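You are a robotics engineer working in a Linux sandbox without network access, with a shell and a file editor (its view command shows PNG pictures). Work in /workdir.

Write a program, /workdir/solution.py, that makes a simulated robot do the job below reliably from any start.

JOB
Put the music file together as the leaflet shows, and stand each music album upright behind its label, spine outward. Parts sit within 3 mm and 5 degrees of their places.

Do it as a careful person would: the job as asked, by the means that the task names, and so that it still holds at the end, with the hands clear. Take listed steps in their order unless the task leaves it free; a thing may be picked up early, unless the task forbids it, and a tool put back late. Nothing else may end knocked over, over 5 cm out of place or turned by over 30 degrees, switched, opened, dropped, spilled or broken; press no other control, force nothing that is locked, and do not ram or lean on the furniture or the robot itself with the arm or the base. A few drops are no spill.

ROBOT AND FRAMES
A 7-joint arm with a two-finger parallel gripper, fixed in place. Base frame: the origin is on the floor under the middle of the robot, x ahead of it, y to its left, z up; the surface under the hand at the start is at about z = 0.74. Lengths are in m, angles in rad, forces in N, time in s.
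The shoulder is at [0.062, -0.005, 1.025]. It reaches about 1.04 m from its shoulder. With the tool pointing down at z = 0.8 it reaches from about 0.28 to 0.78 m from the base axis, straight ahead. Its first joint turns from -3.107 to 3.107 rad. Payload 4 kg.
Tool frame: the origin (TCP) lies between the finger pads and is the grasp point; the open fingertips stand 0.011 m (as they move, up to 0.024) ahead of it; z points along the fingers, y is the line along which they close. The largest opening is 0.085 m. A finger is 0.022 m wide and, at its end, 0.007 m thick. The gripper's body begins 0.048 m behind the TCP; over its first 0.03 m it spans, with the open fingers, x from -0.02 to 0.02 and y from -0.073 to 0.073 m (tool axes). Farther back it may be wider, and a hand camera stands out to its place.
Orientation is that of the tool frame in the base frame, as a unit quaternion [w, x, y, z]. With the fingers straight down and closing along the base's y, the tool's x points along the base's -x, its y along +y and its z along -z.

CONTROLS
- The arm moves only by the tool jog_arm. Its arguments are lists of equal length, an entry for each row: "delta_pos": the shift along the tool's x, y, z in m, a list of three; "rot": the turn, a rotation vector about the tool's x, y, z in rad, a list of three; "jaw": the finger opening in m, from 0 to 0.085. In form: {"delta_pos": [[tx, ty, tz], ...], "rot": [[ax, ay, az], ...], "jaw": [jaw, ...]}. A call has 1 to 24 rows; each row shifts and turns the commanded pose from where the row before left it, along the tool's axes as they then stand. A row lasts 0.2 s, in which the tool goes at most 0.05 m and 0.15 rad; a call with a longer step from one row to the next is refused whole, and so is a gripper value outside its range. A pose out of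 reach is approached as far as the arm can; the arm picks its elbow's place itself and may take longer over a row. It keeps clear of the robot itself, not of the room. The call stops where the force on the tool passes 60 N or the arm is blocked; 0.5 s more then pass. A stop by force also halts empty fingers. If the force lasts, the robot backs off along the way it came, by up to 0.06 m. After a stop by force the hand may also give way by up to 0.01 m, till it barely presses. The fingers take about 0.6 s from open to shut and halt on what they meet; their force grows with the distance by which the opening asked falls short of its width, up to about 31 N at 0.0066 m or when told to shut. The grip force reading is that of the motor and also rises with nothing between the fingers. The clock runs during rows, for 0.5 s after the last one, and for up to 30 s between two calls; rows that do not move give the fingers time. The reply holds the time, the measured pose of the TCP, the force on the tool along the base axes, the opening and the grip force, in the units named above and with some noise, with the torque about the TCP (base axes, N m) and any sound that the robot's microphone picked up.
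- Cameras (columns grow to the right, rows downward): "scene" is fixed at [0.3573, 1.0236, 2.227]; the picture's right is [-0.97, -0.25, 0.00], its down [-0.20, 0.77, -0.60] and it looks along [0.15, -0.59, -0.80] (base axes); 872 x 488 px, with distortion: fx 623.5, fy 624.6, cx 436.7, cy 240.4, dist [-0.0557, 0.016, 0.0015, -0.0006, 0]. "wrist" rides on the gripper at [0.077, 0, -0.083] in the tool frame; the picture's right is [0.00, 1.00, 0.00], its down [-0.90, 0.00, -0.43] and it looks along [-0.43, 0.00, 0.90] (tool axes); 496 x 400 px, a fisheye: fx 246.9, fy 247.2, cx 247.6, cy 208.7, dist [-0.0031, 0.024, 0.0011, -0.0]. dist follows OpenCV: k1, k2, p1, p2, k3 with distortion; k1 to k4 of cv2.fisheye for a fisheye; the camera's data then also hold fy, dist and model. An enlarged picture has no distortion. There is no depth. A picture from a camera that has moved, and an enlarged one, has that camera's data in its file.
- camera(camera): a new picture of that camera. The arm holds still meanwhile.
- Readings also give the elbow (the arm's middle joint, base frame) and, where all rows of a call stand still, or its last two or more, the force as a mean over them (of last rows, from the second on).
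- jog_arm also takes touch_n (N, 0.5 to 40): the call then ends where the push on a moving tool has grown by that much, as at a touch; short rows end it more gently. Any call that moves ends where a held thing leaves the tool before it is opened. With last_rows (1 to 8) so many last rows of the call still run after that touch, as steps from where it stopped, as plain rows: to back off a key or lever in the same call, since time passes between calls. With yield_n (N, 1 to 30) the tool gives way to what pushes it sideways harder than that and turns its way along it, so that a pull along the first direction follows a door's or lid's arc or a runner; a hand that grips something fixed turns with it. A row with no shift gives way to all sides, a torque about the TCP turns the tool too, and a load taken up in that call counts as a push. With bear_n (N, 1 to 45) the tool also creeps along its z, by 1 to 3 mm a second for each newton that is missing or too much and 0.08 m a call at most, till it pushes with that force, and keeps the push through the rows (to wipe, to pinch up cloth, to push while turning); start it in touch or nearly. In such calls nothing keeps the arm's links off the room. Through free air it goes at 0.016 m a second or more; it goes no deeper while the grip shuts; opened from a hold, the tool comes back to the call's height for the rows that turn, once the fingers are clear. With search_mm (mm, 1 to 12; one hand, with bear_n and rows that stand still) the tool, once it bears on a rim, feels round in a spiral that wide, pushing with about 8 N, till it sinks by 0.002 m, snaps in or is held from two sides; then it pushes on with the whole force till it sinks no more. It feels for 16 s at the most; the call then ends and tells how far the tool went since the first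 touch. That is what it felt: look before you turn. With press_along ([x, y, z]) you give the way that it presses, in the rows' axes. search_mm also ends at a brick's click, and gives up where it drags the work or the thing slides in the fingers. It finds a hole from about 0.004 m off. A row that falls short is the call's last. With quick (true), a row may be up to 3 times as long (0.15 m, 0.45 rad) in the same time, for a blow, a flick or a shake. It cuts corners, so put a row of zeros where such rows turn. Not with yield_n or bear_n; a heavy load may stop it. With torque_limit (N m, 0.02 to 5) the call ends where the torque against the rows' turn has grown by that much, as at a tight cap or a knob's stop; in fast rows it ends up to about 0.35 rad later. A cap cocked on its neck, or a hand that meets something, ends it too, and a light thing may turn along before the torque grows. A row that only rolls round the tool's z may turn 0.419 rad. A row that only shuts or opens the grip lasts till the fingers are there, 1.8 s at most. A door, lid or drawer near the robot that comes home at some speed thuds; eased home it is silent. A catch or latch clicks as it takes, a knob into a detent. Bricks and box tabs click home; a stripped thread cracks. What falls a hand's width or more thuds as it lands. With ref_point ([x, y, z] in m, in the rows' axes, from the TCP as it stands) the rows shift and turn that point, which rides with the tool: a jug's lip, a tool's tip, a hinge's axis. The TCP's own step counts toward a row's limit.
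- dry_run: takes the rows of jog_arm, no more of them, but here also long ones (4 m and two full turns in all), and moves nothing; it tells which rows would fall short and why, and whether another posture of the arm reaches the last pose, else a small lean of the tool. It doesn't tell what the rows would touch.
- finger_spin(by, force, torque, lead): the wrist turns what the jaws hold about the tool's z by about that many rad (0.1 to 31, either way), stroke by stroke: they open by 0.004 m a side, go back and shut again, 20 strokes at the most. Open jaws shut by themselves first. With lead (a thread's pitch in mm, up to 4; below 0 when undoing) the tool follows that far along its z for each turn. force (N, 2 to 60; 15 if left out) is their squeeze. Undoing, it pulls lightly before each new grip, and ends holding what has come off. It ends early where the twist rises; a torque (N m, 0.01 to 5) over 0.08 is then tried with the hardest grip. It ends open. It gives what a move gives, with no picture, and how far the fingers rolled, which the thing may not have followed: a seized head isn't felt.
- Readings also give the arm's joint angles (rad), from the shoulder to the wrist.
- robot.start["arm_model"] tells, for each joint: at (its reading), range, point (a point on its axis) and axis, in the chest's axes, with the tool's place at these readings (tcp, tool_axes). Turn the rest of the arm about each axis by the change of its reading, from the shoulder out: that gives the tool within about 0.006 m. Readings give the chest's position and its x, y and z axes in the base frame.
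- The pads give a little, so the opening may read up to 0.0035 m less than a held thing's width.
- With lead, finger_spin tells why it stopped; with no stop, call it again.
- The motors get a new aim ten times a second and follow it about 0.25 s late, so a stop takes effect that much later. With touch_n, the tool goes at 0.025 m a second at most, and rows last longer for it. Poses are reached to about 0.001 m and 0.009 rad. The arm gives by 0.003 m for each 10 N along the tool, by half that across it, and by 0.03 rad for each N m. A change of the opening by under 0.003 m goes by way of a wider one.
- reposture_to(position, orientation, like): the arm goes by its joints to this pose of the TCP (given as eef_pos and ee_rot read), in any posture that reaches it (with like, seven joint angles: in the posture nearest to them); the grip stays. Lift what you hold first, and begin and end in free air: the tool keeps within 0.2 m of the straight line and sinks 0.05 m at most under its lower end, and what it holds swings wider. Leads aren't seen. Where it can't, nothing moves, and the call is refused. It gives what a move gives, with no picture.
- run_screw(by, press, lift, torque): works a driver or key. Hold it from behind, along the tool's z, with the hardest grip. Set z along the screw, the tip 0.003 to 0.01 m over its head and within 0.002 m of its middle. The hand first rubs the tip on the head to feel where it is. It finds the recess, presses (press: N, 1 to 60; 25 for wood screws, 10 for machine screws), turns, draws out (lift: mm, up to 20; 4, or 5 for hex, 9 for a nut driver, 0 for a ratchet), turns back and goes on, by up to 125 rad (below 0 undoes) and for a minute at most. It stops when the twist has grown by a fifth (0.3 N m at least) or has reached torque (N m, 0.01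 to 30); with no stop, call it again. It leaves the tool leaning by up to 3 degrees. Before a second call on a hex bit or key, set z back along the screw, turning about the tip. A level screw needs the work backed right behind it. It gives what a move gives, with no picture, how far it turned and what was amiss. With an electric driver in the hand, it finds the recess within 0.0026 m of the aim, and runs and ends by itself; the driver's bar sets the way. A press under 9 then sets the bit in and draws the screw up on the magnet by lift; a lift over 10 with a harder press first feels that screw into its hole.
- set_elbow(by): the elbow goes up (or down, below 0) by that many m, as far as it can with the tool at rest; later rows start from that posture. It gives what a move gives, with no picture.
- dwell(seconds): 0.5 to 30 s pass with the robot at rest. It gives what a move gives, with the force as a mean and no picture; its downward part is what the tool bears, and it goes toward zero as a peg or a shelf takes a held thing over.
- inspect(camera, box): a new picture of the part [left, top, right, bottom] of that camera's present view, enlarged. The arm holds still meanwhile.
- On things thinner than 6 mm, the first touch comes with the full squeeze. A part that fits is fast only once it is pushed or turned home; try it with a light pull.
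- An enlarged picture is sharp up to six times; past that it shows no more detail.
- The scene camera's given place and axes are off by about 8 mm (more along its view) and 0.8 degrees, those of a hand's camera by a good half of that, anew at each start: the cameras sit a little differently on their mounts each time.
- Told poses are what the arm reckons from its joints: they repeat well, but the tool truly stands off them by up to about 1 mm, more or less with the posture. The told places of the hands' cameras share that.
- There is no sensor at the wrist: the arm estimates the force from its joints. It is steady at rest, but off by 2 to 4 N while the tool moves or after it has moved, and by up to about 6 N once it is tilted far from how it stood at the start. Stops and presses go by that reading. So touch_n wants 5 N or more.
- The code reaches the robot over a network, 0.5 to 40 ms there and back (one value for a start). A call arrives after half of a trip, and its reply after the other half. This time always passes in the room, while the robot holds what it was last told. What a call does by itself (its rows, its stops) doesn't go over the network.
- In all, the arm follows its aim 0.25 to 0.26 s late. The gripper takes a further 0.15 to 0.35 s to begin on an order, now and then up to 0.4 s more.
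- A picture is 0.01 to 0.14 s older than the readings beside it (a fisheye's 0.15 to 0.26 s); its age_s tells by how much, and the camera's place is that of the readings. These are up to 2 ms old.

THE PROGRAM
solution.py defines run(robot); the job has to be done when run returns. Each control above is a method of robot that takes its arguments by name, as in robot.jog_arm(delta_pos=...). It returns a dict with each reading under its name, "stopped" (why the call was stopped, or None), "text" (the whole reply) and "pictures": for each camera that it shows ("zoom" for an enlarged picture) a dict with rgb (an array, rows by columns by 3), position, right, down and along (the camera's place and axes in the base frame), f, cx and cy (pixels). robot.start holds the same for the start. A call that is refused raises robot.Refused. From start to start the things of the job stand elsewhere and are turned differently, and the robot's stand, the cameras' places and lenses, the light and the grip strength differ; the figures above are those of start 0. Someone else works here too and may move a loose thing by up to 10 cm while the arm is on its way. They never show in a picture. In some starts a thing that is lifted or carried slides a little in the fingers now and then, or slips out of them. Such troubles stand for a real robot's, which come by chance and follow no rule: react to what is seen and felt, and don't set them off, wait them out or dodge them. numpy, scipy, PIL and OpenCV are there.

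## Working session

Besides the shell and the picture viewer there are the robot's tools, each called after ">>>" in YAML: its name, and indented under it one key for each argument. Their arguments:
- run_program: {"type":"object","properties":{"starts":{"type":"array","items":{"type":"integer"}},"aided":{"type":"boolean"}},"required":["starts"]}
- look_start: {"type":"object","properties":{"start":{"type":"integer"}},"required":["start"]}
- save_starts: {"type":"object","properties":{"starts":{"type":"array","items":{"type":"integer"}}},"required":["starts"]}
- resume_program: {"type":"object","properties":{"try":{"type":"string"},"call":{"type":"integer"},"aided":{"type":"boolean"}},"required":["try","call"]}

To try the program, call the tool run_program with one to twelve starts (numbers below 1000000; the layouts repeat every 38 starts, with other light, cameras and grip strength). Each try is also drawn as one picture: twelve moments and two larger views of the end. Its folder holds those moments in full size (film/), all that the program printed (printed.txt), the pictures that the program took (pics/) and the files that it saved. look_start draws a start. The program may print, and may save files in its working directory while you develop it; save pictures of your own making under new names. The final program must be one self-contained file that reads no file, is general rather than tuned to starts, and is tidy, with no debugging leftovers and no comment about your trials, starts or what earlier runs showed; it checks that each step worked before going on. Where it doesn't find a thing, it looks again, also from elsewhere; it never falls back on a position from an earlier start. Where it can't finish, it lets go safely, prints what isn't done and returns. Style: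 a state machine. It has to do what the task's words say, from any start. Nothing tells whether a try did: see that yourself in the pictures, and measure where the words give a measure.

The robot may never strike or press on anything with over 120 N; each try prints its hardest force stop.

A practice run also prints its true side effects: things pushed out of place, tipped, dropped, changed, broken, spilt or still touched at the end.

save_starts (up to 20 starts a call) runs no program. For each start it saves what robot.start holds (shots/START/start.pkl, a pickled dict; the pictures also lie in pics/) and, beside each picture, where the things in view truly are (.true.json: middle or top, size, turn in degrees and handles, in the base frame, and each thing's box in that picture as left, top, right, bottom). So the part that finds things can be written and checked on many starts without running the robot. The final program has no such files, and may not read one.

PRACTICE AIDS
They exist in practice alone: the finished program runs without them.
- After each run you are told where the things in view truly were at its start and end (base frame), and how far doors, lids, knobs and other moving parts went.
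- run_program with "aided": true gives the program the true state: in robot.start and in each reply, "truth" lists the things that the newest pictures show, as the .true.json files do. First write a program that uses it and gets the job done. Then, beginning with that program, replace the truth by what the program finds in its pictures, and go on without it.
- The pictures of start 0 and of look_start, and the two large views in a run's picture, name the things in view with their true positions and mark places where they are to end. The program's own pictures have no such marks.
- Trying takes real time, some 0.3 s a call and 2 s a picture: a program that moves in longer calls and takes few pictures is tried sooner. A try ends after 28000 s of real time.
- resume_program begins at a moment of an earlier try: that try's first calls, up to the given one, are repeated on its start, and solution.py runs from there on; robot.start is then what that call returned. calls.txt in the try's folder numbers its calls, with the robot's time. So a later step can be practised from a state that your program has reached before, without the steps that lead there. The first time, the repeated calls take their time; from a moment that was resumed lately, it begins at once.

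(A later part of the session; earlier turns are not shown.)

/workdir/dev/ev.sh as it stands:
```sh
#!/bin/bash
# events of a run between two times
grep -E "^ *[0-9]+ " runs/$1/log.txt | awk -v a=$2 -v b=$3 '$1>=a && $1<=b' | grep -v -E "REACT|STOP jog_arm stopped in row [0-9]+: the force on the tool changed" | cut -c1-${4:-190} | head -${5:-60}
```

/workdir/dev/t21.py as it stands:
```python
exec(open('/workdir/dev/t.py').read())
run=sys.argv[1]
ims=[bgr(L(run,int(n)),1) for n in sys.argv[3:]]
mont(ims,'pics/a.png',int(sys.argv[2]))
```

>>> run_program:
  starts: [100,101,102,103,104,105,106,107,108,109,110,111]

```text
start 100: the program ran to its end; ended at 1151 s after 770 calls; force stops 0; side effects: none; picture: runs/037_start100/film.png
truly, at the start (base frame, m): mirror panel middle [0.585, 0.438, 0.833], turned 0.0 degrees; file divider middle [0.585, 0.398, 0.815], turned -90.0 degrees; file divider middle [0.585, 0.358, 0.815], turned -90.0 degrees; file divider middle [0.585, 0.318, 0.815], turned -90.0 degrees; file divider middle [0.585, 0.278, 0.815], turned -90.0 degrees; file label middle [0.42, 0.312, 0.784], turned -90.0 degrees; music album middle [0.555, -0.165, 0.827], turned -90.0 degrees; file label middle [0.42, 0.456, 0.784], turned -90.0 degrees; music album middle [0.555, -0.257, 0.827], turned -90.0 degrees; file label middle [0.42, 0.264, 0.784], turned -90.0 degrees; music album middle [0.555, -0.119, 0.827], turned -90.0 degrees; file label middle [0.42, 0.408, 0.784], turned -90.0 degrees; music album middle [0.555, -0.211, 0.827], turned -90.0 degrees; file label middle [0.42, 0.36, 0.784], turned -90.0 degrees; music album middle [0.555, -0.073, 0.827], turned -90.0 degrees; book block middle [0.555, -0.165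, 0.772], turned -90.0 degrees
truly, at the end (base frame, m): mirror panel middle [0.657, 0.101, 0.839], turned 90.0 degrees; file divider middle [0.575, 0.148, 0.821], turned -90.0 degrees; file divider middle [0.575, 0.084, 0.821], turned -90.0 degrees; file divider middle [0.577, 0.052, 0.821], turned -90.0 degrees; file divider middle [0.575, 0.117, 0.821], turned -90.0 degrees; file label middle [0.489, 0.164, 0.826], turned -90.0 degrees; music album middle [0.575, 0.164, 0.864], turned -90.0 degrees; file label middle [0.489, 0.132, 0.826], turned -89.0 degrees; music album middle [0.574, 0.132, 0.864], turned -90.0 degrees; file label middle [0.49, 0.1, 0.826], turned -91.0 degrees; music album middle [0.576, 0.1, 0.864], turned -90.0 degrees; file label middle [0.49, 0.068, 0.826], turned -90.0 degrees; music album middle [0.576, 0.068, 0.864], turned -90.0 degrees; file label middle [0.49, 0.036, 0.826], turned -90.0 degrees; music album middle [0.577, 0.036, 0.864], turned -90.0 degrees; music file middle [0.574, 0.1, 0.818], turned -90.0 degrees
1148 The music file is complete.

start 101: the program ran to its end; ended at 1153 s after 769 calls; force stops 0; side effects: none; picture: runs/037_start101/film.png
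truly, at the start (base frame, m): mirror panel middle [0.585, 0.388, 0.833], turned 0.0 degrees; file divider middle [0.585, 0.348, 0.815], turned -90.0 degrees; file divider middle [0.585, 0.308, 0.815], turned -90.0 degrees; file divider middle [0.585, 0.268, 0.815], turned -90.0 degrees; file divider middle [0.585, 0.228, 0.815], turned -90.0 degrees; file label middle [0.42, 0.262, 0.784], turned -90.0 degrees; music album middle [0.555, -0.215, 0.827], turned -90.0 degrees; file label middle [0.42, 0.406, 0.784], turned -90.0 degrees; music album middle [0.555, -0.307, 0.827], turned -90.0 degrees; file label middle [0.42, 0.214, 0.784], turned -90.0 degrees; music album middle [0.555, -0.169, 0.827], turned -90.0 degrees; file label middle [0.42, 0.358, 0.784], turned -90.0 degrees; music album middle [0.555, -0.261, 0.827], turned -90.0 degrees; file label middle [0.42, 0.31, 0.784], turned -90.0 degrees; music album middle [0.555, -0.123, 0.827], turned -90.0 degrees; book block middle [0.555, -0.215, 0.772], turned -90.0 degrees
truly, at the end (base frame, m): mirror panel middle [0.657, 0.05, 0.839], turned 90.0 degrees; file divider middle [0.575, 0.098, 0.821], turned -90.0 degrees; file divider middle [0.575, 0.002, 0.821], turned -90.0 degrees; file divider middle [0.575, 0.034, 0.821], turned -90.0 degrees; file divider middle [0.576, 0.066, 0.821], turned -90.0 degrees; file label middle [0.489, 0.114, 0.826], turned -90.0 degrees; music album middle [0.577, 0.114, 0.864], turned -90.0 degrees; file label middle [0.489, 0.082, 0.826], turned -90.0 degrees; music album middle [0.576, 0.081, 0.864], turned -90.0 degrees; file label middle [0.489, 0.05, 0.826], turned -90.0 degrees; music album middle [0.576, 0.049, 0.864], turned -90.0 degrees; file label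 middle [0.49, 0.018, 0.826], turned -90.0 degrees; music album middle [0.575, 0.017, 0.864], turned -90.0 degrees; file label middle [0.49, -0.014, 0.826], turned -90.0 degrees; music album middle [0.577, -0.014, 0.864], turned -90.0 degrees; music file middle [0.574, 0.05, 0.818], turned -90.0 degrees
1149 The music file is complete.

start 102: the program ran to its end; ended at 1289 s after 839 calls; force stops 0; side effects: none; picture: runs/037_start102/film.png
truly, at the start (base frame, m): mirror panel middle [0.635, 0.388, 0.833], turned 0.0 degrees; file divider middle [0.635, 0.348, 0.815], turned -90.0 degrees; file divider middle [0.635, 0.308, 0.815], turned -90.0 degrees; file divider middle [0.635, 0.268, 0.815], turned -90.0 degrees; file divider middle [0.635, 0.228, 0.815], turned -90.0 degrees; file label middle [0.47, 0.262, 0.784], turned -90.0 degrees; music album middle [0.605, -0.215, 0.827], turned -90.0 degrees; file label middle [0.47, 0.406, 0.784], turned -90.0 degrees; music album middle [0.605, -0.307, 0.827], turned -90.0 degrees; file label middle [0.47, 0.214, 0.784], turned -90.0 degrees; music album middle [0.605, -0.169, 0.827], turned -90.0 degrees; file label middle [0.47, 0.358, 0.784], turned -90.0 degrees; music album middle [0.605, -0.261, 0.827], turned -90.0 degrees; file label middle [0.47, 0.31, 0.784], turned -90.0 degrees; music album middle [0.605, -0.123, 0.827], turned -90.0 degrees; music file middle [0.624, 0.05, 0.818], turned -90.0 degrees
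truly, at the end (base frame, m): mirror panel middle [0.707, 0.05, 0.839], turned 90.0 degrees; file divider middle [0.625, 0.098, 0.821], turned -90.0 degrees; file divider middle [0.627, 0.002, 0.821], turned -90.0 degrees; file divider middle [0.627, 0.066, 0.821], turned -90.0 degrees; file divider middle [0.626, 0.034, 0.821], turned -90.0 degrees; file label middle [0.539, 0.114, 0.826], turned -90.0 degrees; music album middle [0.626, 0.114, 0.864], turned -90.0 degrees; file label middle [0.539, 0.082, 0.826], turned -90.0 degrees; music album middle [0.625, 0.081, 0.864], turned -90.0 degrees; file label middle [0.539, 0.05, 0.826], turned -90.0 degrees; music album middle [0.624, 0.05, 0.864], turned -90.0 degrees; file label middle [0.54, 0.017, 0.826], turned -90.0 degrees; music album middle [0.626, 0.017, 0.864], turned -90.0 degrees; file label middle [0.539, -0.014, 0.826], turned -90.0 degrees; music album middle [0.625, -0.016, 0.864], turned -90.0 degrees; music file middle [0.624, 0.05, 0.818], turned -90.0 degrees
186 carry (pink divider): the part left the fingers
805 grasp (yellow album): it has slid too far in the fingers
1286 The music file is complete.

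start 103: the program ran to its end; ended at 1162 s after 770 calls; force stops 0; side effects: none; picture: runs/037_start103/film.png
truly, at the start (base frame, m): mirror panel middle [0.585, 0.438, 0.833], turned 0.0 degrees; file divider middle [0.585, 0.398, 0.815], turned -90.0 degrees; file divider middle [0.585, 0.358, 0.815], turned -90.0 degrees; file divider middle [0.585, 0.318, 0.815], turned -90.0 degrees; file divider middle [0.585, 0.278, 0.815], turned -90.0 degrees; file label middle [0.42, 0.312, 0.784], turned -90.0 degrees; music album middle [0.555, -0.165, 0.827], turned -90.0 degrees; file label middle [0.42, 0.456, 0.784], turned -90.0 degrees; music album middle [0.555, -0.257, 0.827], turned -90.0 degrees; file label middle [0.42, 0.264, 0.784], turned -90.0 degrees; music album middle [0.555, -0.119, 0.827], turned -90.0 degrees; file label middle [0.42, 0.408, 0.784], turned -90.0 degrees; music album middle [0.555, -0.211, 0.827], turned -90.0 degrees; file label middle [0.42, 0.36, 0.784], turned -90.0 degrees; music album middle [0.555, -0.073, 0.827], turned -90.0 degrees; label strip middle [0.42, 0.36, 0.757], turned 0.0 degrees
truly, at the end (base frame, m): mirror panel middle [0.657, 0.101, 0.839], turned 90.0 degrees; file divider middle [0.575, 0.117, 0.821], turned -90.0 degrees; file divider middle [0.576, 0.053, 0.821], turned -90.0 degrees; file divider middle [0.575, 0.085, 0.821], turned -90.0 degrees; file divider middle [0.575, 0.149, 0.821], turned -90.0 degrees; file label middle [0.489, 0.164, 0.826], turned -89.0 degrees; music album middle [0.574, 0.165, 0.864], turned -90.0 degrees; file label middle [0.489, 0.132, 0.826], turned -88.0 degrees; music album middle [0.575, 0.132, 0.864], turned -90.0 degrees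; file label middle [0.489, 0.1, 0.826], turned -90.0 degrees; music album middle [0.575, 0.101, 0.864], turned -90.0 degrees; file label middle [0.49, 0.068, 0.826], turned -90.0 degrees; music album middle [0.576, 0.068, 0.864], turned -90.0 degrees; file label middle [0.489, 0.036, 0.826], turned -90.0 degrees; music album middle [0.576, 0.036, 0.864], turned -90.0 degrees; music file middle [0.574, 0.1, 0.818], turned -90.0 degrees
1158 The music file is complete.

start 104: the program ran to its end; ended at 1164 s after 778 calls; force stops 0; side effects: none; picture: runs/037_start104/film.png
truly, at the start (base frame, m): mirror panel middle [0.685, 0.338, 0.833], turned 0.0 degrees; file divider middle [0.685, 0.298, 0.815], turned -90.0 degrees; file divider middle [0.685, 0.258, 0.815], turned -90.0 degrees; file divider middle [0.685, 0.218, 0.815], turned -90.0 degrees; file divider middle [0.685, 0.178, 0.815], turned -90.0 degrees; file label middle [0.52, 0.212, 0.784], turned -90.0 degrees; music album middle [0.655, -0.265, 0.827], turned -90.0 degrees; file label middle [0.52, 0.356, 0.784], turned -90.0 degrees; music album middle [0.655, -0.357, 0.827], turned -90.0 degrees; file label middle [0.52, 0.164, 0.784], turned -90.0 degrees; music album middle [0.655, -0.219, 0.827], turned -90.0 degrees; file label middle [0.52, 0.308, 0.784], turned -90.0 degrees; music album middle [0.655, -0.311, 0.827], turned -90.0 degrees; file label middle [0.52, 0.26, 0.784], turned -90.0 degrees; music album middle [0.655, -0.173, 0.827], turned -90.0 degrees; book block middle [0.655, -0.265, 0.772], turned -90.0 degrees
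truly, at the end (base frame, m): mirror panel middle [0.722, -0.001, 0.839], turned 90.0 degrees; file divider middle [0.64, 0.015, 0.821], turned -90.0 degrees; file divider middle [0.641, -0.049, 0.821], turned -90.0 degrees; file divider middle [0.641, -0.017, 0.821], turned -90.0 degrees; file divider middle [0.641, 0.048, 0.821], turned -90.0 degrees; file label middle [0.555, 0.064, 0.826], turned -89.0 degrees; music album middle [0.642, 0.063, 0.864], turned -90.0 degrees; file label middle [0.554, 0.032, 0.826], turned -90.0 degrees; music album middle [0.64, 0.032, 0.864], turned -90.0 degrees; file label middle [0.554, 0.0, 0.826], turned -90.0 degrees; music album middle [0.642, 0.0, 0.864], turned -90.0 degrees; file label middle [0.554, -0.032, 0.826], turned -90.0 degrees; music album middle [0.64, -0.033, 0.864], turned -90.0 degrees; file label middle [0.554, -0.064, 0.826], turned -90.0 degrees; music album middle [0.641, -0.065, 0.864], turned -90.0 degrees; music file middle [0.639, 0.0, 0.818], turned -90.0 degrees
1161 The music file is complete.

start 105: the program ran to its end; ended at 1588 s after 986 calls; force stops 0; side effects: none; picture: runs/037_start105/film.png
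truly, at the start (base frame, m): mirror panel middle [0.685, 0.338, 0.833], turned 0.0 degrees; file divider middle [0.685, 0.298, 0.815], turned -90.0 degrees; file divider middle [0.685, 0.258, 0.815], turned -90.0 degrees; file divider middle [0.685, 0.218, 0.815], turned -90.0 degrees; file divider middle [0.685, 0.178, 0.815], turned -90.0 degrees; file label middle [0.52, 0.212, 0.784], turned -90.0 degrees; music album middle [0.655, -0.265, 0.827], turned -90.0 degrees; file label middle [0.52, 0.356, 0.784], turned -90.0 degrees; music album middle [0.655, -0.357, 0.827], turned -90.0 degrees; file label middle [0.52, 0.164, 0.784], turned -90.0 degrees; music album middle [0.655, -0.219, 0.827], turned -90.0 degrees; file label middle [0.52, 0.308, 0.784], turned -90.0 degrees; music album middle [0.655, -0.311, 0.827], turned -90.0 degrees; file label middle [0.52, 0.26, 0.784], turned -90.0 degrees; music album middle [0.655, -0.173, 0.827], turned -90.0 degrees; book block middle [0.655, -0.265, 0.772], turned -90.0 degrees
truly, at the end (base frame, m): mirror panel middle [0.72, -0.001, 0.839], turned 90.0 degrees; file divider middle [0.639, 0.048, 0.821], turned -90.0 degrees; file divider middle [0.639, -0.049, 0.821], turned -90.0 degrees; file divider middle [0.639, -0.017, 0.821], turned -90.0 degrees; file divider middle [0.639, 0.015, 0.821], turned -90.0 degrees; file label middle [0.553, 0.064, 0.826], turned -90.0 degrees; music album middle [0.641, 0.064, 0.864], turned -90.0 degrees; file label middle [0.554, 0.032, 0.826], turned -90.0 degrees; music album middle [0.64, 0.031, 0.864], turned -90.0 degrees; file label middle [0.554, 0.0, 0.826], turned -90.0 degrees; music album middle [0.639, -0.001, 0.864], turned -90.0 degrees; file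 label middle [0.553, -0.032, 0.826], turned -90.0 degrees; music album middle [0.64, -0.032, 0.864], turned -90.0 degrees; file label middle [0.553, -0.064, 0.826], turned -90.0 degrees; music album middle [0.639, -0.065, 0.864], turned -90.0 degrees; music file middle [0.638, 0.0, 0.818], turned -90.0 degrees
468 carry (red label): the part left the fingers
476 locate (red label): it is not where it was
552 stand_fallen (red label): the hand has no room to put it down
1126 carry (green album): the part left the fingers
1453 carry (blue album): the part left the fingers
1586 The music file is complete.

start 106: the program ran to its end; ended at 1159 s after 783 calls; force stops 0; side effects: none; picture: runs/037_start106/film.png
truly, at the start (base frame, m): mirror panel middle [0.585, 0.438, 0.833], turned 0.0 degrees; file divider middle [0.585, 0.398, 0.815], turned -90.0 degrees; file divider middle [0.585, 0.358, 0.815], turned -90.0 degrees; file divider middle [0.585, 0.318, 0.815], turned -90.0 degrees; file divider middle [0.585, 0.278, 0.815], turned -90.0 degrees; file label middle [0.42, 0.312, 0.784], turned -90.0 degrees; music album middle [0.555, -0.165, 0.827], turned -90.0 degrees; file label middle [0.42, 0.456, 0.784], turned -90.0 degrees; music album middle [0.555, -0.257, 0.827], turned -90.0 degrees; file label middle [0.42, 0.264, 0.784], turned -90.0 degrees; music album middle [0.555, -0.119, 0.827], turned -90.0 degrees; file label middle [0.42, 0.408, 0.784], turned -90.0 degrees; music album middle [0.555, -0.211, 0.827], turned -90.0 degrees; file label middle [0.42, 0.36, 0.784], turned -90.0 degrees; music album middle [0.555, -0.073, 0.827], turned -90.0 degrees; music file middle [0.574, 0.1, 0.818], turned -90.0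 degrees
truly, at the end (base frame, m): mirror panel middle [0.656, 0.099, 0.839], turned 90.0 degrees; file divider middle [0.574, 0.116, 0.821], turned -90.0 degrees; file divider middle [0.574, 0.052, 0.821], turned -90.0 degrees; file divider middle [0.574, 0.083, 0.821], turned -90.0 degrees; file divider middle [0.574, 0.148, 0.821], turned -90.0 degrees; file label middle [0.489, 0.164, 0.826], turned -90.0 degrees; music album middle [0.573, 0.163, 0.864], turned -90.0 degrees; file label middle [0.489, 0.132, 0.826], turned -90.0 degrees; music album middle [0.574, 0.132, 0.864], turned -90.0 degrees; file label middle [0.489, 0.1, 0.826], turned -90.0 degrees; music album middle [0.574, 0.099, 0.864], turned -90.0 degrees; file label middle [0.489, 0.067, 0.826], turned -90.0 degrees; music album middle [0.574, 0.067, 0.864], turned -90.0 degrees; file label middle [0.488, 0.035, 0.826], turned -90.0 degrees; music album middle [0.574, 0.036, 0.864], turned -90.0 degrees; music file middle [0.574, 0.1, 0.818], turned -90.0 degrees
788 grasp (red album): it has slid too far in the fingers
1155 The music file is complete.

start 107: the program ran to its end; ended at 864 s after 671 calls; force stops 0; side effects: none; picture: runs/037_start107/film.png
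truly, at the start (base frame, m): mirror panel middle [0.635, 0.438, 0.833], turned 0.0 degrees; file divider middle [0.635, 0.399, 0.815], turned -90.0 degrees; file divider middle [0.635, 0.359, 0.815], turned -90.0 degrees; file divider middle [0.635, 0.319, 0.815], turned -90.0 degrees; file divider middle [0.635, 0.279, 0.815], turned -90.0 degrees; file label middle [0.47, 0.312, 0.784], turned -90.0 degrees; music album middle [0.605, -0.165, 0.827], turned -90.0 degrees; file label middle [0.47, 0.456, 0.784], turned -90.0 degrees; music album middle [0.605, -0.257, 0.827], turned -90.0 degrees; file label middle [0.47, 0.264, 0.784], turned -90.0 degrees; music album middle [0.605, -0.119, 0.827], turned -90.0 degrees; file label middle [0.47, 0.408, 0.784], turned -90.0 degrees; music album middle [0.605, -0.211, 0.827], turned -90.0 degrees; file label middle [0.47, 0.36, 0.784], turned -90.0 degrees; music album middle [0.605, -0.073, 0.827], turned -90.0 degrees; book block middle [0.605, -0.165, 0.772], turned -90.0 degrees
truly, at the end (base frame, m): mirror panel middle [0.64, 0.527, 0.746], turned -2.0 degrees; file divider middle [0.635, 0.388, 0.815], turned -90.0 degrees; file divider middle [0.635, 0.348, 0.815], turned -90.0 degrees; file divider middle [0.635, 0.308, 0.815], turned -90.0 degrees; file divider middle [0.635, 0.268, 0.815], turned -90.0 degrees; file label middle [0.47, 0.312, 0.784], turned -90.0 degrees; music album middle [0.605, -0.165, 0.827], turned -90.0 degrees; file label middle [0.47, 0.456, 0.784], turned -90.0 degrees; music album middle [0.605, -0.257, 0.827], turned -90.0 degrees; file label middle [0.47, 0.264, 0.784], turned -90.0 degrees; music album middle [0.605, -0.119, 0.827], turned -90.0 degrees; file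 label middle [0.47, 0.408, 0.784], turned -90.0 degrees; music album middle [0.605, -0.211, 0.827], turned -90.0 degrees; file label middle [0.47, 0.36, 0.784], turned -90.0 degrees; music album middle [0.605, -0.073, 0.827], turned -90.0 degrees; panel block middle [0.635, 0.35, 0.762], turned -90.0 degrees
160 insert (copper mirror panel): it does not go into its slot
247 insert (copper mirror panel): it does not go into its slot
401 insert (copper mirror panel): it does not go into its slot
441 grasp (copper mirror panel): it has slid too far in the fingers
467 locate (copper mirror panel): it is not where it was
537 insert (copper mirror panel): it does not go into its slot
611 insert (copper mirror panel): it does not go into its slot
673 grasp (copper mirror panel): it does not show in the fingers as it should
693 choose (copper mirror panel): it is nowhere to be seen
698 check (copper mirror panel): it does not show in its place
722 locate (copper mirror panel): it is not where it was
758 grasp (copper mirror panel): it has slid too far in the fingers
777 choose (copper mirror panel): it is nowhere to be seen
837 locate (copper mirror panel): it is not where it was
862 locate (copper mirror panel): it is not where it was
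862 Not done: copper mirror panel, pink divider, pink divider, pink divider, pink divider, green label, yellow label, purple label, red label, blue label, green album, yellow album, purple album, red album, blue album

start 108: the program ran to its end; ended at 1219 s after 828 calls; force stops 0; side effects: none; picture: runs/037_start108/film.png
truly, at the start (base frame, m): mirror panel middle [0.585, 0.388, 0.833], turned 0.0 degrees; file divider middle [0.585, 0.348, 0.815], turned -90.0 degrees; file divider middle [0.585, 0.308, 0.815], turned -90.0 degrees; file divider middle [0.585, 0.268, 0.815], turned -90.0 degrees; file divider middle [0.585, 0.228, 0.815], turned -90.0 degrees; file label middle [0.42, 0.262, 0.784], turned -90.0 degrees; music album middle [0.555, -0.215, 0.827], turned -90.0 degrees; file label middle [0.42, 0.406, 0.784], turned -90.0 degrees; music album middle [0.555, -0.307, 0.827], turned -90.0 degrees; file label middle [0.42, 0.214, 0.784], turned -90.0 degrees; music album middle [0.555, -0.169, 0.827], turned -90.0 degrees; file label middle [0.42, 0.358, 0.784], turned -90.0 degrees; music album middle [0.555, -0.261, 0.827], turned -90.0 degrees; file label middle [0.42, 0.31, 0.784], turned -90.0 degrees; music album middle [0.555, -0.123, 0.827], turned -90.0 degrees; music file middle [0.574, 0.05, 0.818], turned -90.0 degrees
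truly, at the end (base frame, m): mirror panel middle [0.659, 0.049, 0.839], turned 90.0 degrees; file divider middle [0.577, 0.066, 0.821], turned -90.0 degrees; file divider middle [0.578, 0.001, 0.821], turned -90.0 degrees; file divider middle [0.578, 0.033, 0.821], turned -90.0 degrees; file divider middle [0.578, 0.098, 0.821], turned -90.0 degrees; file label middle [0.491, 0.114, 0.826], turned -90.0 degrees; music album middle [0.577, 0.113, 0.864], turned -90.0 degrees; file label middle [0.491, 0.082, 0.826], turned -91.0 degrees; music album middle [0.577, 0.081, 0.864], turned -90.0 degrees; file label middle [0.491, 0.05, 0.826], turned -90.0 degrees; music album middle [0.576, 0.049, 0.864], turned -90.0 degrees; file label middle [0.491, 0.018, 0.826], turned -90.0 degrees; music album middle [0.576, 0.018, 0.864], turned -90.0 degrees; file label middle [0.491, -0.014, 0.826], turned -90.0 degrees; music album middle [0.578, -0.015, 0.864], turned -90.0 degrees; music file middle [0.576, 0.05, 0.818], turned -90.0 degrees
412 grasp (yellow label): it has slid too far in the fingers
846 grasp (green album): it has slid too far in the fingers
954 check (green album): it does not sit in its place
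1216 The music file is complete.

start 109: the program ran to its end; ended at 1134 s after 773 calls; force stops 0; side effects: none; picture: runs/037_start109/film.png
truly, at the start (base frame, m): mirror panel middle [0.635, 0.238, 0.833], turned 0.0 degrees; file divider middle [0.635, 0.198, 0.815], turned -90.0 degrees; file divider middle [0.635, 0.158, 0.815], turned -90.0 degrees; file divider middle [0.635, 0.118, 0.815], turned -90.0 degrees; file divider middle [0.635, 0.078, 0.815], turned -90.0 degrees; file label middle [0.47, 0.112, 0.784], turned -90.0 degrees; music album middle [0.605, -0.365, 0.827], turned -90.0 degrees; file label middle [0.47, 0.256, 0.784], turned -90.0 degrees; music album middle [0.605, -0.457, 0.827], turned -90.0 degrees; file label middle [0.47, 0.064, 0.784], turned -90.0 degrees; music album middle [0.605, -0.319, 0.827], turned -90.0 degrees; file label middle [0.47, 0.208, 0.784], turned -90.0 degrees; music album middle [0.605, -0.411, 0.827], turned -90.0 degrees; file label middle [0.47, 0.16, 0.784], turned -90.0 degrees; music album middle [0.605, -0.273, 0.827], turned -90.0 degrees; book block middle [0.605, -0.365, 0.772], turned -90.0 degrees
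truly, at the end (base frame, m): mirror panel middle [0.708, -0.1, 0.839], turned -90.0 degrees; file divider middle [0.627, -0.052, 0.821], turned -90.0 degrees; file divider middle [0.627, -0.148, 0.821], turned -90.0 degrees; file divider middle [0.627, -0.116, 0.821], turned -90.0 degrees; file divider middle [0.627, -0.084, 0.821], turned -90.0 degrees; file label middle [0.541, -0.036, 0.826], turned -90.0 degrees; music album middle [0.628, -0.037, 0.864], turned -90.0 degrees; file label middle [0.54, -0.068, 0.826], turned -91.0 degrees; music album middle [0.627, -0.068, 0.864], turned -90.0 degrees; file label middle [0.54, -0.1, 0.826], turned -89.0 degrees; music album middle [0.626, -0.101, 0.864], turned -90.0 degrees; file label middle [0.54, -0.132, 0.826], turned -90.0 degrees; music album middle [0.627, -0.132, 0.864], turned -90.0 degrees; file label middle [0.54, -0.164, 0.826], turned -90.0 degrees; music album middle [0.628, -0.164, 0.864], turned -90.0 degrees; music file middle [0.625, -0.1, 0.818], turned -90.0 degrees
1132 The music file is complete.

start 110: the program ran to its end; ended at 1300 s after 860 calls; force stops 0; side effects: none; picture: runs/037_start110/film.png
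truly, at the start (base frame, m): mirror panel middle [0.685, 0.338, 0.833], turned 0.0 degrees; file divider middle [0.685, 0.298, 0.815], turned -90.0 degrees; file divider middle [0.685, 0.258, 0.815], turned -90.0 degrees; file divider middle [0.685, 0.218, 0.815], turned -90.0 degrees; file divider middle [0.685, 0.178, 0.815], turned -90.0 degrees; file label middle [0.52, 0.212, 0.784], turned -90.0 degrees; music album middle [0.655, -0.265, 0.827], turned -90.0 degrees; file label middle [0.52, 0.356, 0.784], turned -90.0 degrees; music album middle [0.655, -0.357, 0.827], turned -90.0 degrees; file label middle [0.52, 0.164, 0.784], turned -90.0 degrees; music album middle [0.655, -0.219, 0.827], turned -90.0 degrees; file label middle [0.52, 0.308, 0.784], turned -90.0 degrees; music album middle [0.655, -0.311, 0.827], turned -90.0 degrees; file label middle [0.52, 0.26, 0.784], turned -90.0 degrees; music album middle [0.655, -0.173, 0.827], turned -90.0 degrees; label strip middle [0.52, 0.26, 0.757], turned 0.0 degrees
truly, at the end (base frame, m): mirror panel middle [0.723, 0.0, 0.839], turned 90.0 degrees; file divider middle [0.641, -0.017, 0.821], turned -90.0 degrees; file divider middle [0.642, -0.048, 0.821], turned -90.0 degrees; file divider middle [0.642, 0.048, 0.821], turned -90.0 degrees; file divider middle [0.642, 0.016, 0.821], turned -90.0 degrees; file label middle [0.555, 0.064, 0.826], turned -90.0 degrees; music album middle [0.641, 0.064, 0.864], turned -90.0 degrees; file label middle [0.556, 0.032, 0.826], turned -90.0 degrees; music album middle [0.641, 0.031, 0.864], turned -90.0 degrees; file label middle [0.555, 0.0, 0.826], turned -90.0 degrees; music album middle [0.641, -0.002, 0.864], turned -90.0 degrees; file label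 middle [0.555, -0.033, 0.826], turned -90.0 degrees; music album middle [0.642, -0.032, 0.864], turned -90.0 degrees; file label middle [0.555, -0.065, 0.826], turned -89.0 degrees; music album middle [0.641, -0.064, 0.864], turned -90.0 degrees; music file middle [0.64, 0.0, 0.818], turned -90.0 degrees
135 grasp (copper mirror panel): it does not show in the fingers as it should
213 carry (pink divider): the part left the fingers
1296 The music file is complete.

start 111: the program ran to its end; ended at 1575 s after 642 calls; force stops 0; side effects: none; picture: runs/037_start111/film.png
truly, at the start (base frame, m): mirror panel middle [0.635, 0.288, 0.833], turned 0.0 degrees; file divider middle [0.635, 0.248, 0.815], turned -90.0 degrees; file divider middle [0.635, 0.208, 0.815], turned -90.0 degrees; file divider middle [0.635, 0.168, 0.815], turned -90.0 degrees; file divider middle [0.635, 0.128, 0.815], turned -90.0 degrees; file label middle [0.47, 0.162, 0.784], turned -90.0 degrees; music album middle [0.605, -0.315, 0.827], turned -90.0 degrees; file label middle [0.47, 0.306, 0.784], turned -90.0 degrees; music album middle [0.605, -0.407, 0.827], turned -90.0 degrees; file label middle [0.47, 0.114, 0.784], turned -90.0 degrees; music album middle [0.605, -0.269, 0.827], turned -90.0 degrees; file label middle [0.47, 0.258, 0.784], turned -90.0 degrees; music album middle [0.605, -0.361, 0.827], turned -90.0 degrees; file label middle [0.47, 0.21, 0.784], turned -90.0 degrees; music album middle [0.605, -0.223, 0.827], turned -90.0 degrees; label strip middle [0.47, 0.21, 0.757], turned 0.0 degrees
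truly, at the end (base frame, m): mirror panel middle [0.707, -0.05, 0.839], turned -90.0 degrees; file divider middle [0.624, -0.066, 0.821], turned -90.0 degrees; file divider middle [0.625, -0.098, 0.821], turned -90.0 degrees; file divider middle [0.625, -0.002, 0.821], turned -90.0 degrees; file divider middle [0.626, -0.034, 0.821], turned -90.0 degrees; file label middle [0.47, 0.162, 0.784], turned -90.0 degrees; music album middle [0.605, -0.315, 0.827], turned -90.0 degrees; file label middle [0.539, -0.018, 0.826], turned -90.0 degrees; music album middle [0.605, -0.407, 0.827], turned -90.0 degrees; file label middle [0.47, 0.114, 0.784], turned -90.0 degrees; music album middle [0.605, -0.269, 0.827], turned -90.0 degrees; file label middle [0.506, -0.062, 0.759], turned 159.0 degrees; music album middle [0.605, -0.361, 0.827], turned -90.0 degrees; file label middle [0.469, 0.21, 0.784], turned -90.0 degrees; music album middle [0.605, -0.223, 0.827], turned -90.0 degrees; music file middle [0.624, -0.05, 0.818], turned -90.0 degrees
447 carry (red label): the part left the fingers
455 locate (red label): it is not where it was
541 pick_up_label (red label): the fingers have no room round it
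627 pick_up_label (red label): the fingers have no room round it
713 pick_up_label (red label): the fingers have no room round it
800 pick_up_label (red label): the fingers have no room round it
885 pick_up_label (red label): the fingers have no room round it
970 pick_up_label (red label): the fingers have no room round it
1056 pick_up_label (red label): the fingers have no room round it
1141 pick_up_label (red label): the fingers have no room round it
1227 pick_up_label (red label): the fingers have no room round it
1313 pick_up_label (red label): the fingers have no room round it
1399 pick_up_label (red label): the fingers have no room round it
1485 pick_up_label (red label): the fingers have no room round it
1572 pick_up_label (red label): the fingers have no room round it
1572 Not done: green label, purple label, red label, blue label, green album, yellow album, purple album, red album, blue album
```

```bash
cd /workdir; dev/ev.sh 037_start107 0 470 220 90
```

```text
    0 FIND_FILE  [-0.2  0.2  0.5  1.4 -0.1  1.6 -2.4] 
   18 CALIBRATE  [-0.5  0.1  0.   1.5 -0.2  1.2  0.6] v4 scan 0.46 fit None
   65    cal [-3.97, -1.05, 4.68, -0.45, -0.45, -0.13, -0.47] [623.4 100.6 747.1  -0. ] 0.96  v10 scan 0.67 fit [0.99, 0.97, 0.96, 0.97, 0.97, 0.94]
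   65 READ_LEAFLET  [ 0.5  0.4  0.   1.5  0.2  0.9 -0.5] 
   71    order v11 ['green', 'yellow', 'purple', 'red', 'blue']
   74    order v12 ['green', 'yellow', 'purple', 'red', 'blue']
   74 SURVEY  [ 0.5  0.2  0.   1.8  0.7  0.5 -1. ] 
   89    scores v20 [0.48, 0.49, 0.46, 0.46, 0.61, 0.69, 0.62, 0.61, 0.6, 0.57, 0.2, 0.39, 0.18, 0.44, 0.29]
   89       copper mirror panel (array([ 11.5, 336. ,   6. ,  -0.5]), '')
   89       pink divider (array([ 11.5, 258. ,   6. ,  -0.5]), '')
   89       pink divider (array([ 11.5, 298.5,   6. ,  -0.5]), '')
   89       pink divider (array([ 11.5, 178.5,   6. ,  -0.5]), '')
   89       pink divider (array([ 11.5, 217.5,   6. ,  -0.5]), '')
   89       green label (array([-152.,  212.,    6.,   84.]), '')
   89       yellow label (array([-153.,  356.,    6.,   90.]), '')
   89       purple label (array([-155.,  164.,    6.,   90.]), '')
   89       red label (array([-153.,  308.,    6.,   90.]), '')
   89       blue label (array([-154.,  260.,    6.,   90.]), '')
   89       green album (array([ -18.5, -265.5,    6. ,   -0.5]), '')
   89       yellow album (array([ -18.5, -357. ,    6. ,   -0.5]), '')
   89       purple album (array([ -18.5, -219. ,    6. ,   -0.5]), '')
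   89       red album (array([ -18.5, -310.5,    6. ,   -0.5]), '')
   89       blue album (array([ -18.5, -174. ,    6. ,   -0.5]), '')
   89 CHOOSE  [-0.4  0.6  0.   1.  -0.   1.5  0.4] 
   89 LOCATE copper mirror panel [-0.4  0.6  0.   1.  -0.   1.5  0.4] 
  107    measure v21 scan 0.45 fit [0.95] [635.  437.  753.1  -0.3] 
  109    measure v22 scan 0.41 fit [0.9] [636.4 437.3 753.1   0.1] 
  109 GRASP copper mirror panel [ 0.7  1.   0.   0.7  0.2  1.3 -0.8] 
  114    sag v23 [5.2, 0.69]
  116    sag v24 [0.02, 0.64]
  116    hold v24 scan None fit [1.0] grip [  1.9   0.1 128.6] 
  117 CARRY copper mirror panel [ 0.8  0.8  0.   1.   0.2  1.1 -0.8] 
  123    file v25 scan None fit [1.0] [623.5 100.8 747.2   0. ] 
  123    sag v26 [-0.8, 0.73]
  123    hold v26 scan None fit [0.9] grip [  1.9  -0.  127.8] 
  123 INSERT copper mirror panel [-0.1  0.8 -0.4  0.6  0.1  1.7  1.4] 
  124    file v27 scan None fit [0.99] [623.6 100.7 746.7   0.1] 
  124    sag v28 [0.2, 0.35]
  124    hold v28 scan None fit [1.0] grip [  1.9  -0.1 128. ] 
  134    feel 142 -0.8 -0.5 -0.2 0.4 -0.0 0.4 0.1
  144    sag v29 [-1.4, 0.42]
  144    hold v29 scan None fit [0.95] grip [  1.9  -0.3 126.6] 
  146    sag v30 [-0.2, 0.42]
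  146    hold v30 scan None fit [1.0] grip [  2.   -0.4 126.4] 
  150    sag v31 [-0.6, 0.37]
  150    hold v31 scan None fit [1.0] grip [  2.   -0.4 125.8] 
  153    sag v32 [0.0, 0.4]
  153    hold v32 scan None fit [1.0] grip [  2.   -0.4 125.8] 
  156    sag v33 [0.0, 0.43]
  156    hold v33 scan None fit [1.0] grip [  2.   -0.5 125.8] 
  160    feel 133 -0.9 -0.4 0.4 0.5 -0.2 0.8 4.0 BEAR@121 3.6 BEAR@121 4.4 BEAR@121 4.0 BEAR@121 5.2 BEAR@121 3.8 BEAR@121
  160 PRINT insert (copper mirror panel): it does not go into its slot
  160 PUT_BACK copper mirror panel [-0.   1.  -0.4  0.6  0.1  1.6  1.4] 
  165    sag v34 [1.2, 0.59]
  165    hold v34 scan None fit [0.9] grip [  2.   -0.4 127. ] 
  176    feel 39 0.0 0.1 0.8 -0.1 -0.1 0.5 1.0 0.8 0.8
  180    lower 2.0 F [-0.1  1.5  1.5]
  181 WITHDRAW copper mirror panel [ 0.7  1.   0.   0.8  0.2  1.2 -0.8] 
  184 LOCATE copper mirror panel [ 0.7  1.   0.   0.6  0.2  1.3 -0.7] 
  187    measure v35 scan 0.5 fit [1.0] [635.3 445.2 753.1  -0. ] 
  188    measure v36 scan 0.42 fit [0.9] [636.  444.9 753.1  -0.1] 
  188 GRASP copper mirror panel [ 0.7  1.   0.   0.6  0.2  1.3 -0.7] 
  193    sag v37 [0.6, 0.62]
  195    sag v38 [-0.45, 0.62]
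  195    hold v38 scan None fit [0.85] grip [  0.5  -0.2 128. ] 
  196 CARRY copper mirror panel [ 0.8  0.9  0.   1.   0.2  1.1 -0.8] 
  202    file v39 scan None fit [1.0] [624.6 102.  747.1   0.9] 
  202    sag v40 [11.8, 0.75]
  202    hold v40 scan None fit [0.9] grip [  0.5  -0.  139.8] 
  202 INSERT copper mirror panel [-0.1  0.8 -0.4  0.6  0.1  1.7  1.4] 
  203    file v41 scan None fit [0.99] [624.6 102.2 747.    1. ] 
  203    sag v42 [0.6, 0.37]
  203    hold v42 scan None fit [0.95] grip [  0.5   0.1 140.4] 
  210    sag v43 [0.6, 0.46]
  210    hold v43 scan None fit [0.95] grip [  0.4   0.1 141. ] 
  213    sag v44 [0.6, 0.4]
  213    hold v44 scan None fit [0.95] grip [  0.4   0.2 141.6] 
  217    sag v45 [0.6, 0.37]
  217    hold v45 scan None fit [1.0] grip [  0.3   0.2 142.2] 
  221    sag v46 [3.2, 0.47]
  221    hold v46 scan None fit [0.95] grip [  0.    0.4 145.4] 
  223    feel 142 0.2 -0.4 0.4 2.5 5.4 BEAR@134 3.9 BEAR@134 3.2 5.4 BEAR@132 3.3 BEAR@132 -0.1 0.6
  230    sag v47 [0.01, 0.45]
  230    hold v47 scan None fit [1.0] grip [  0.    0.4 145.4] 
  233    sag v48 [0.4, 0.46]
  233    hold v48 scan None fit [1.0] grip [ -0.    0.3 145.8] 
  236    sag v49 [0.4, 0.42]
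  236    hold v49 scan None fit [0.95] grip [ -0.    0.3 146.2] 
  240    sag v50 [0.8, 0.31]
  240    hold v50 scan None fit [1.0] grip [ -0.1   0.5 147. ] 
```

View /workdir/runs/037_start107/film.png

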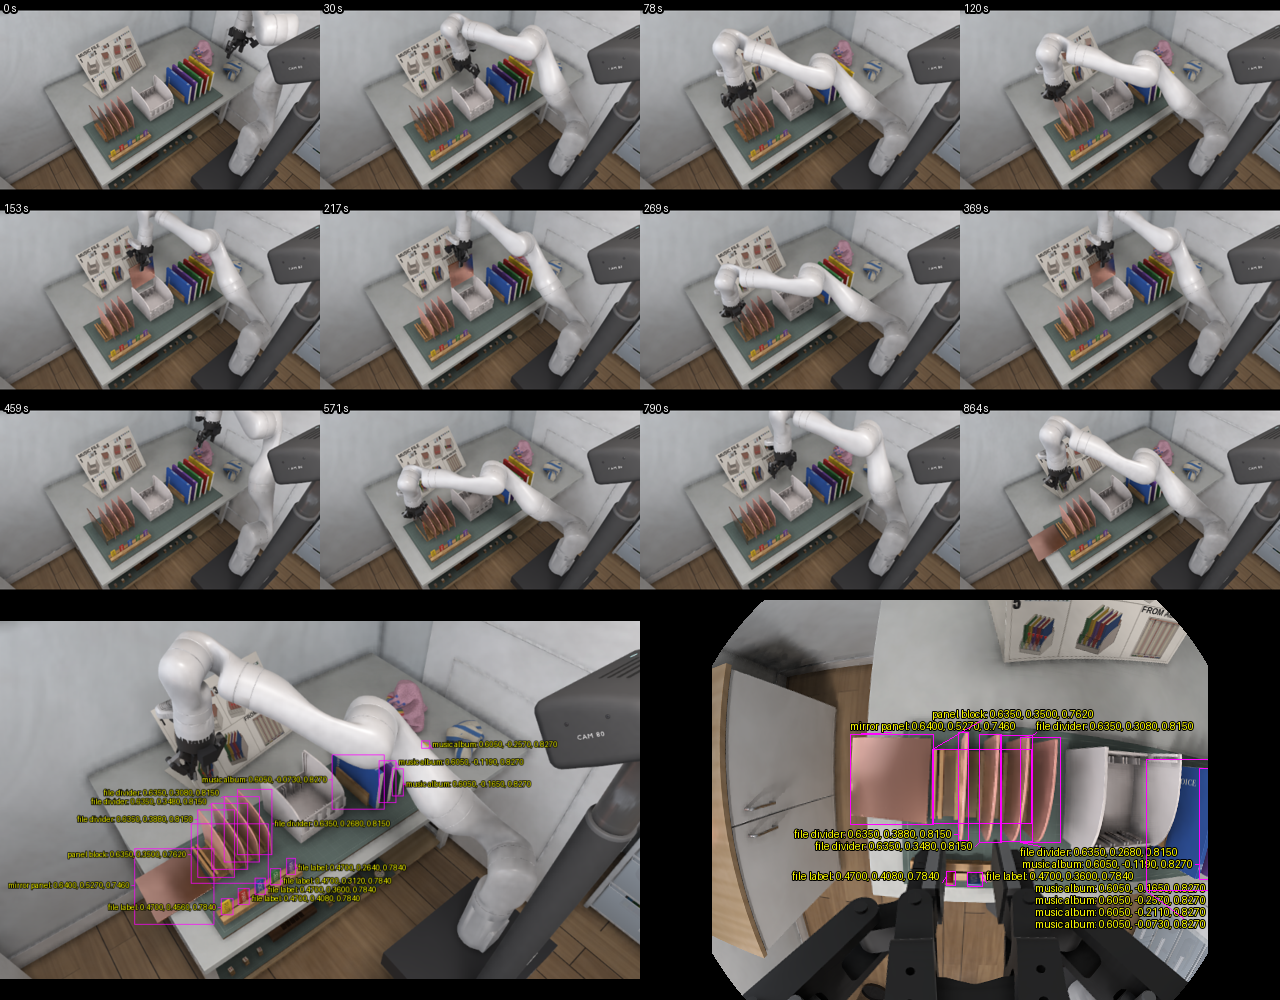

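```bash
cd /workdir; dev/ev.sh 037_start107 240 870 170 200 | grep -v -E " sag v| hold v" ; python3 dev/t21.py 037_start107 4 22 24 27 28 29 33 34 35 36 38 41 50
```

```text
  247    feel 133 -0.4 -0.5 1.0 3.3 BEAR@127 3.5 BEAR@127 3.6 BEAR@127 3.0 BEAR@127 1.7 4.5 BEAR@125 2.9 BEAR@125
  247 PRINT insert (copper mirror panel): it does not go into its slot
  247 PUT_BACK copper mirror panel [-0.   1.  -0.4  0.4  0.1  1.7  1.4] 
  280    feel 39 0.3 1.2 0.7 0.1 0.3 1.2 0.1 2.9 6.6 BEAR@15 4.4 BEAR@15 4.4 BEAR@15 6.3 BEAR@15 7.7 BEAR@15 10.3 BEAR@15
  305    feel 39 -0.3 0.2 0.7 1.1 0.4 0.9 2.8 6.0 BEAR@18 4.6 BEAR@18 4.5 BEAR@18 5.8 BEAR@18 5.5 BEAR@18 5.4 BEAR@18
  331    feel 39 -0.3 1.2 0.5 0.6 0.4 1.1 2.7 6.8 BEAR@18 5.1 BEAR@18 4.9 BEAR@18 6.1 BEAR@18 6.4 BEAR@18 6.1 BEAR@18
  341    feel 39 0.6 1.3 1.4 1.2 1.6 1.3 1.0 1.3 0.9
  346    lower -9.0 F [-0.   3.3 -0.8]
  347 WITHDRAW copper mirror panel [ 0.7  1.   0.   0.7  0.2  1.2 -0.8] 
  349 LOCATE copper mirror panel [ 0.7  1.   0.   0.6  0.2  1.4 -0.8] 
  352    measure v68 scan 0.42 fit [0.93] [632.7 449.4 753.1   0.1] 
  354    measure v69 scan 0.37 fit [0.58] [631.9 447.8 753.1   1.7] 
  354 GRASP copper mirror panel [ 0.7  1.   0.   0.6  0.2  1.4 -0.8] 
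  362 CARRY copper mirror panel [ 0.8  0.8  0.   1.   0.2  1.1 -0.8] 
  368    file v72 scan None fit [1.0] [624.6 101.9 747.2   1. ] 
  368 INSERT copper mirror panel [-0.1  0.9 -0.5  0.6  0.1  1.7  1.4] 
  369    file v74 scan None fit [1.0] [624.7 102.  747.3   1. ] 
  378    feel 142 1.1 1.5 1.9 1.8 1.1 1.2 1.0
  401    feel 133 0.8 1.2 3.2 5.1 BEAR@127 7.5 BEAR@127 5.7 BEAR@127 3.9 BEAR@127 4.7 BEAR@127 4.5 BEAR@127
  401 PRINT insert (copper mirror panel): it does not go into its slot
  401 PUT_BACK copper mirror panel [-0.   1.  -0.4  0.5  0.1  1.7  1.4] 
  417    feel 39 0.3 1.5 0.8 0.7 1.4 0.7 1.1 1.4 1.5
  421    lower 3.8 F [0.2 2.3 1.8]
  422 WITHDRAW copper mirror panel [ 0.7  1.  -0.   0.8  0.2  1.2 -0.8] 
  424 LOCATE copper mirror panel [ 0.7  1.  -0.   0.6  0.2  1.3 -0.7] 
  427    measure v83 scan 0.35 fit [0.82] [634.8 448.2 753.1   1.3] 
  428    measure v84 scan 0.36 fit [0.82] [635.5 448.5 753.1   1.6] 
  428 GRASP copper mirror panel [ 0.7  1.  -0.   0.6  0.2  1.4 -0.7] 
  440    lower -7.5 F [0.2 1.4 0.6]
  441 PRINT grasp (copper mirror panel): it has slid too far in the fingers
  441 WITHDRAW copper mirror panel [ 0.7  1.  -0.   0.7  0.2  1.2 -0.8] 
  443 SURVEY copper mirror panel [ 0.7  1.  -0.   0.6  0.2  1.4 -0.7] 
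  461    scores v96 [0.28]
  461       copper mirror panel (array([ -6.5, 282. ,   6. ,  -0.5]), '')
  461       pink divider (array([ 14.6, 256.3,   5.8,  -1.5]), '')
  461       pink divider (array([ 15.3, 296.8,   5.8,  -1.5]), '')
  461       pink divider (array([ 13.2, 176.9,   5.8,  -1.5]), '')
  461       pink divider (array([ 13.9, 215.9,   5.8,  -1.5]), '')
  461       green label (array([-149.7,  213.2,    5.8,   83. ]), '')
  461       yellow label (array([-148.2,  357.2,    5.8,   89. ]), '')
  461       purple label (array([-153.5,  165.2,    5.8,   89. ]), '')
  461       red label (array([-149. ,  309.2,    5.8,   89. ]), '')
  461       blue label (array([-150.9,  261.2,    5.8,   89. ]), '')
  461       green album (array([ -24.5, -266.6,    5.8,   -1.5]), '')
  461       yellow album (array([ -26.1, -358. ,    5.8,   -1.5]), '')
  461       purple album (array([ -23.7, -220.1,    5.8,   -1.5]), '')
  461       red album (array([ -25.3, -311.5,    5.8,   -1.5]), '')
  461       blue album (array([ -22.9, -175.1,    5.8,   -1.5]), '')
  461 CHOOSE copper mirror panel [-0.4  0.4  0.   1.1 -0.1  1.6  0.4] 
  461 LOCATE copper mirror panel [-0.4  0.4  0.   1.1 -0.1  1.6  0.4] 
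  467 PRINT locate (copper mirror panel): it is not where it was
  467 SURVEY copper mirror panel [ 0.7  0.8  0.   0.8  0.1  1.3 -0.7] 
  483    scores v107 [0.35]
  483       copper mirror panel (array([ 10. , 345. ,   6. ,  -0.5]), '')
  483       pink divider (array([ 14.6, 256.3,   5.8,  -1.5]), '')
  483       pink divider (array([ 15.3, 296.8,   5.8,  -1.5]), '')
  483       pink divider (array([ 13.2, 176.9,   5.8,  -1.5]), '')
  483       pink divider (array([ 13.9, 215.9,   5.8,  -1.5]), '')
  483       green label (array([-149.7,  213.2,    5.8,   83. ]), '')
  483       yellow label (array([-148.2,  357.2,    5.8,   89. ]), '')
  483       purple label (array([-153.5,  165.2,    5.8,   89. ]), '')
  483       red label (array([-149. ,  309.2,    5.8,   89. ]), '')
  483       blue label (array([-150.9,  261.2,    5.8,   89. ]), '')
  483       green album (array([ -24.5, -266.6,    5.8,   -1.5]), '')
  483       yellow album (array([ -26.1, -358. ,    5.8,   -1.5]), '')
  483       purple album (array([ -23.7, -220.1,    5.8,   -1.5]), '')
  483       red album (array([ -25.3, -311.5,    5.8,   -1.5]), '')
  483       blue album (array([ -22.9, -175.1,    5.8,   -1.5]), '')
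  483 CHOOSE copper mirror panel [-0.5  0.8  0.   0.5 -0.1  1.8  0.5] 
  483 LOCATE copper mirror panel [-0.5  0.8  0.   0.5 -0.1  1.8  0.5] 
  489    measure v108 scan 0.39 fit [0.91] [628.4 451.4 753.3   1.5] 
  490    measure v109 scan 0.35 fit [0.61] [630.8 451.3 753.3   1. ] 
  490 GRASP copper mirror panel [ 0.7  1.   0.   0.6  0.2  1.3 -0.7] 
  499 CARRY copper mirror panel [ 0.8  0.9  0.   1.   0.2  1.1 -0.8] 
  505    file v112 scan None fit [0.99] [625.  103.2 747.3   1.7] 
  505 INSERT copper mirror panel [-0.1  0.8 -0.4  0.6  0.1  1.7  1.4] 
  506    file v114 scan None fit [1.0] [624.8 103.1 746.8   1.6] 
  515    feel 142 1.4 1.4 1.6 1.5 0.2 0.1 0.9
  537    feel 133 -0.2 1.9 4.5 BEAR@129 5.7 BEAR@129 5.6 BEAR@129 4.7 BEAR@129 5.0 BEAR@129 3.3 BEAR@129
  537 PRINT insert (copper mirror panel): it does not go into its slot
  537 PUT_BACK copper mirror panel [-0.   1.  -0.4  0.5  0.1  1.7  1.4] 
  553    feel 39 -0.3 0.9 0.7 0.5 0.7 0.7 1.1 0.9 0.9
  557    lower 4.2 F [-0.2 -0.1  0.4]
  558 WITHDRAW copper mirror panel [ 0.7  1.   0.   0.7  0.2  1.2 -0.8] 
  560 LOCATE copper mirror panel [ 0.7  1.   0.   0.6  0.2  1.3 -0.7] 
  563    measure v123 scan 0.48 fit [0.91] [629.3 439.6 753.3   0.7] 
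  565    measure v124 scan 0.46 fit [0.82] [629.3 439.1 753.3   0.6] 
  565 GRASP copper mirror panel [ 0.7  1.   0.   0.7  0.2  1.3 -0.7] 
  573 CARRY copper mirror panel [ 0.8  0.8  0.   1.   0.2  1.1 -0.8] 
  579    file v127 scan None fit [1.0] [626.1 104.9 747.    2.8] 
  579 INSERT copper mirror panel [-0.1  0.9 -0.4  0.6  0.1  1.7  1.4] 
  580    file v129 scan None fit [1.0] [626.  104.8 747.1   2.8] 
  590    feel 142 0.4 0.7 -0.1 -0.0 0.9 0.1 0.8
  611    feel 133 0.2 0.6 3.6 BEAR@129 5.4 BEAR@129 4.7 BEAR@129 4.9 BEAR@129 5.3 BEAR@129 3.5 BEAR@129
  611 PRINT insert (copper mirror panel): it does not go into its slot
  611 PUT_BACK copper mirror panel [ 0.   1.  -0.4  0.5  0.1  1.7  1.4] 
```

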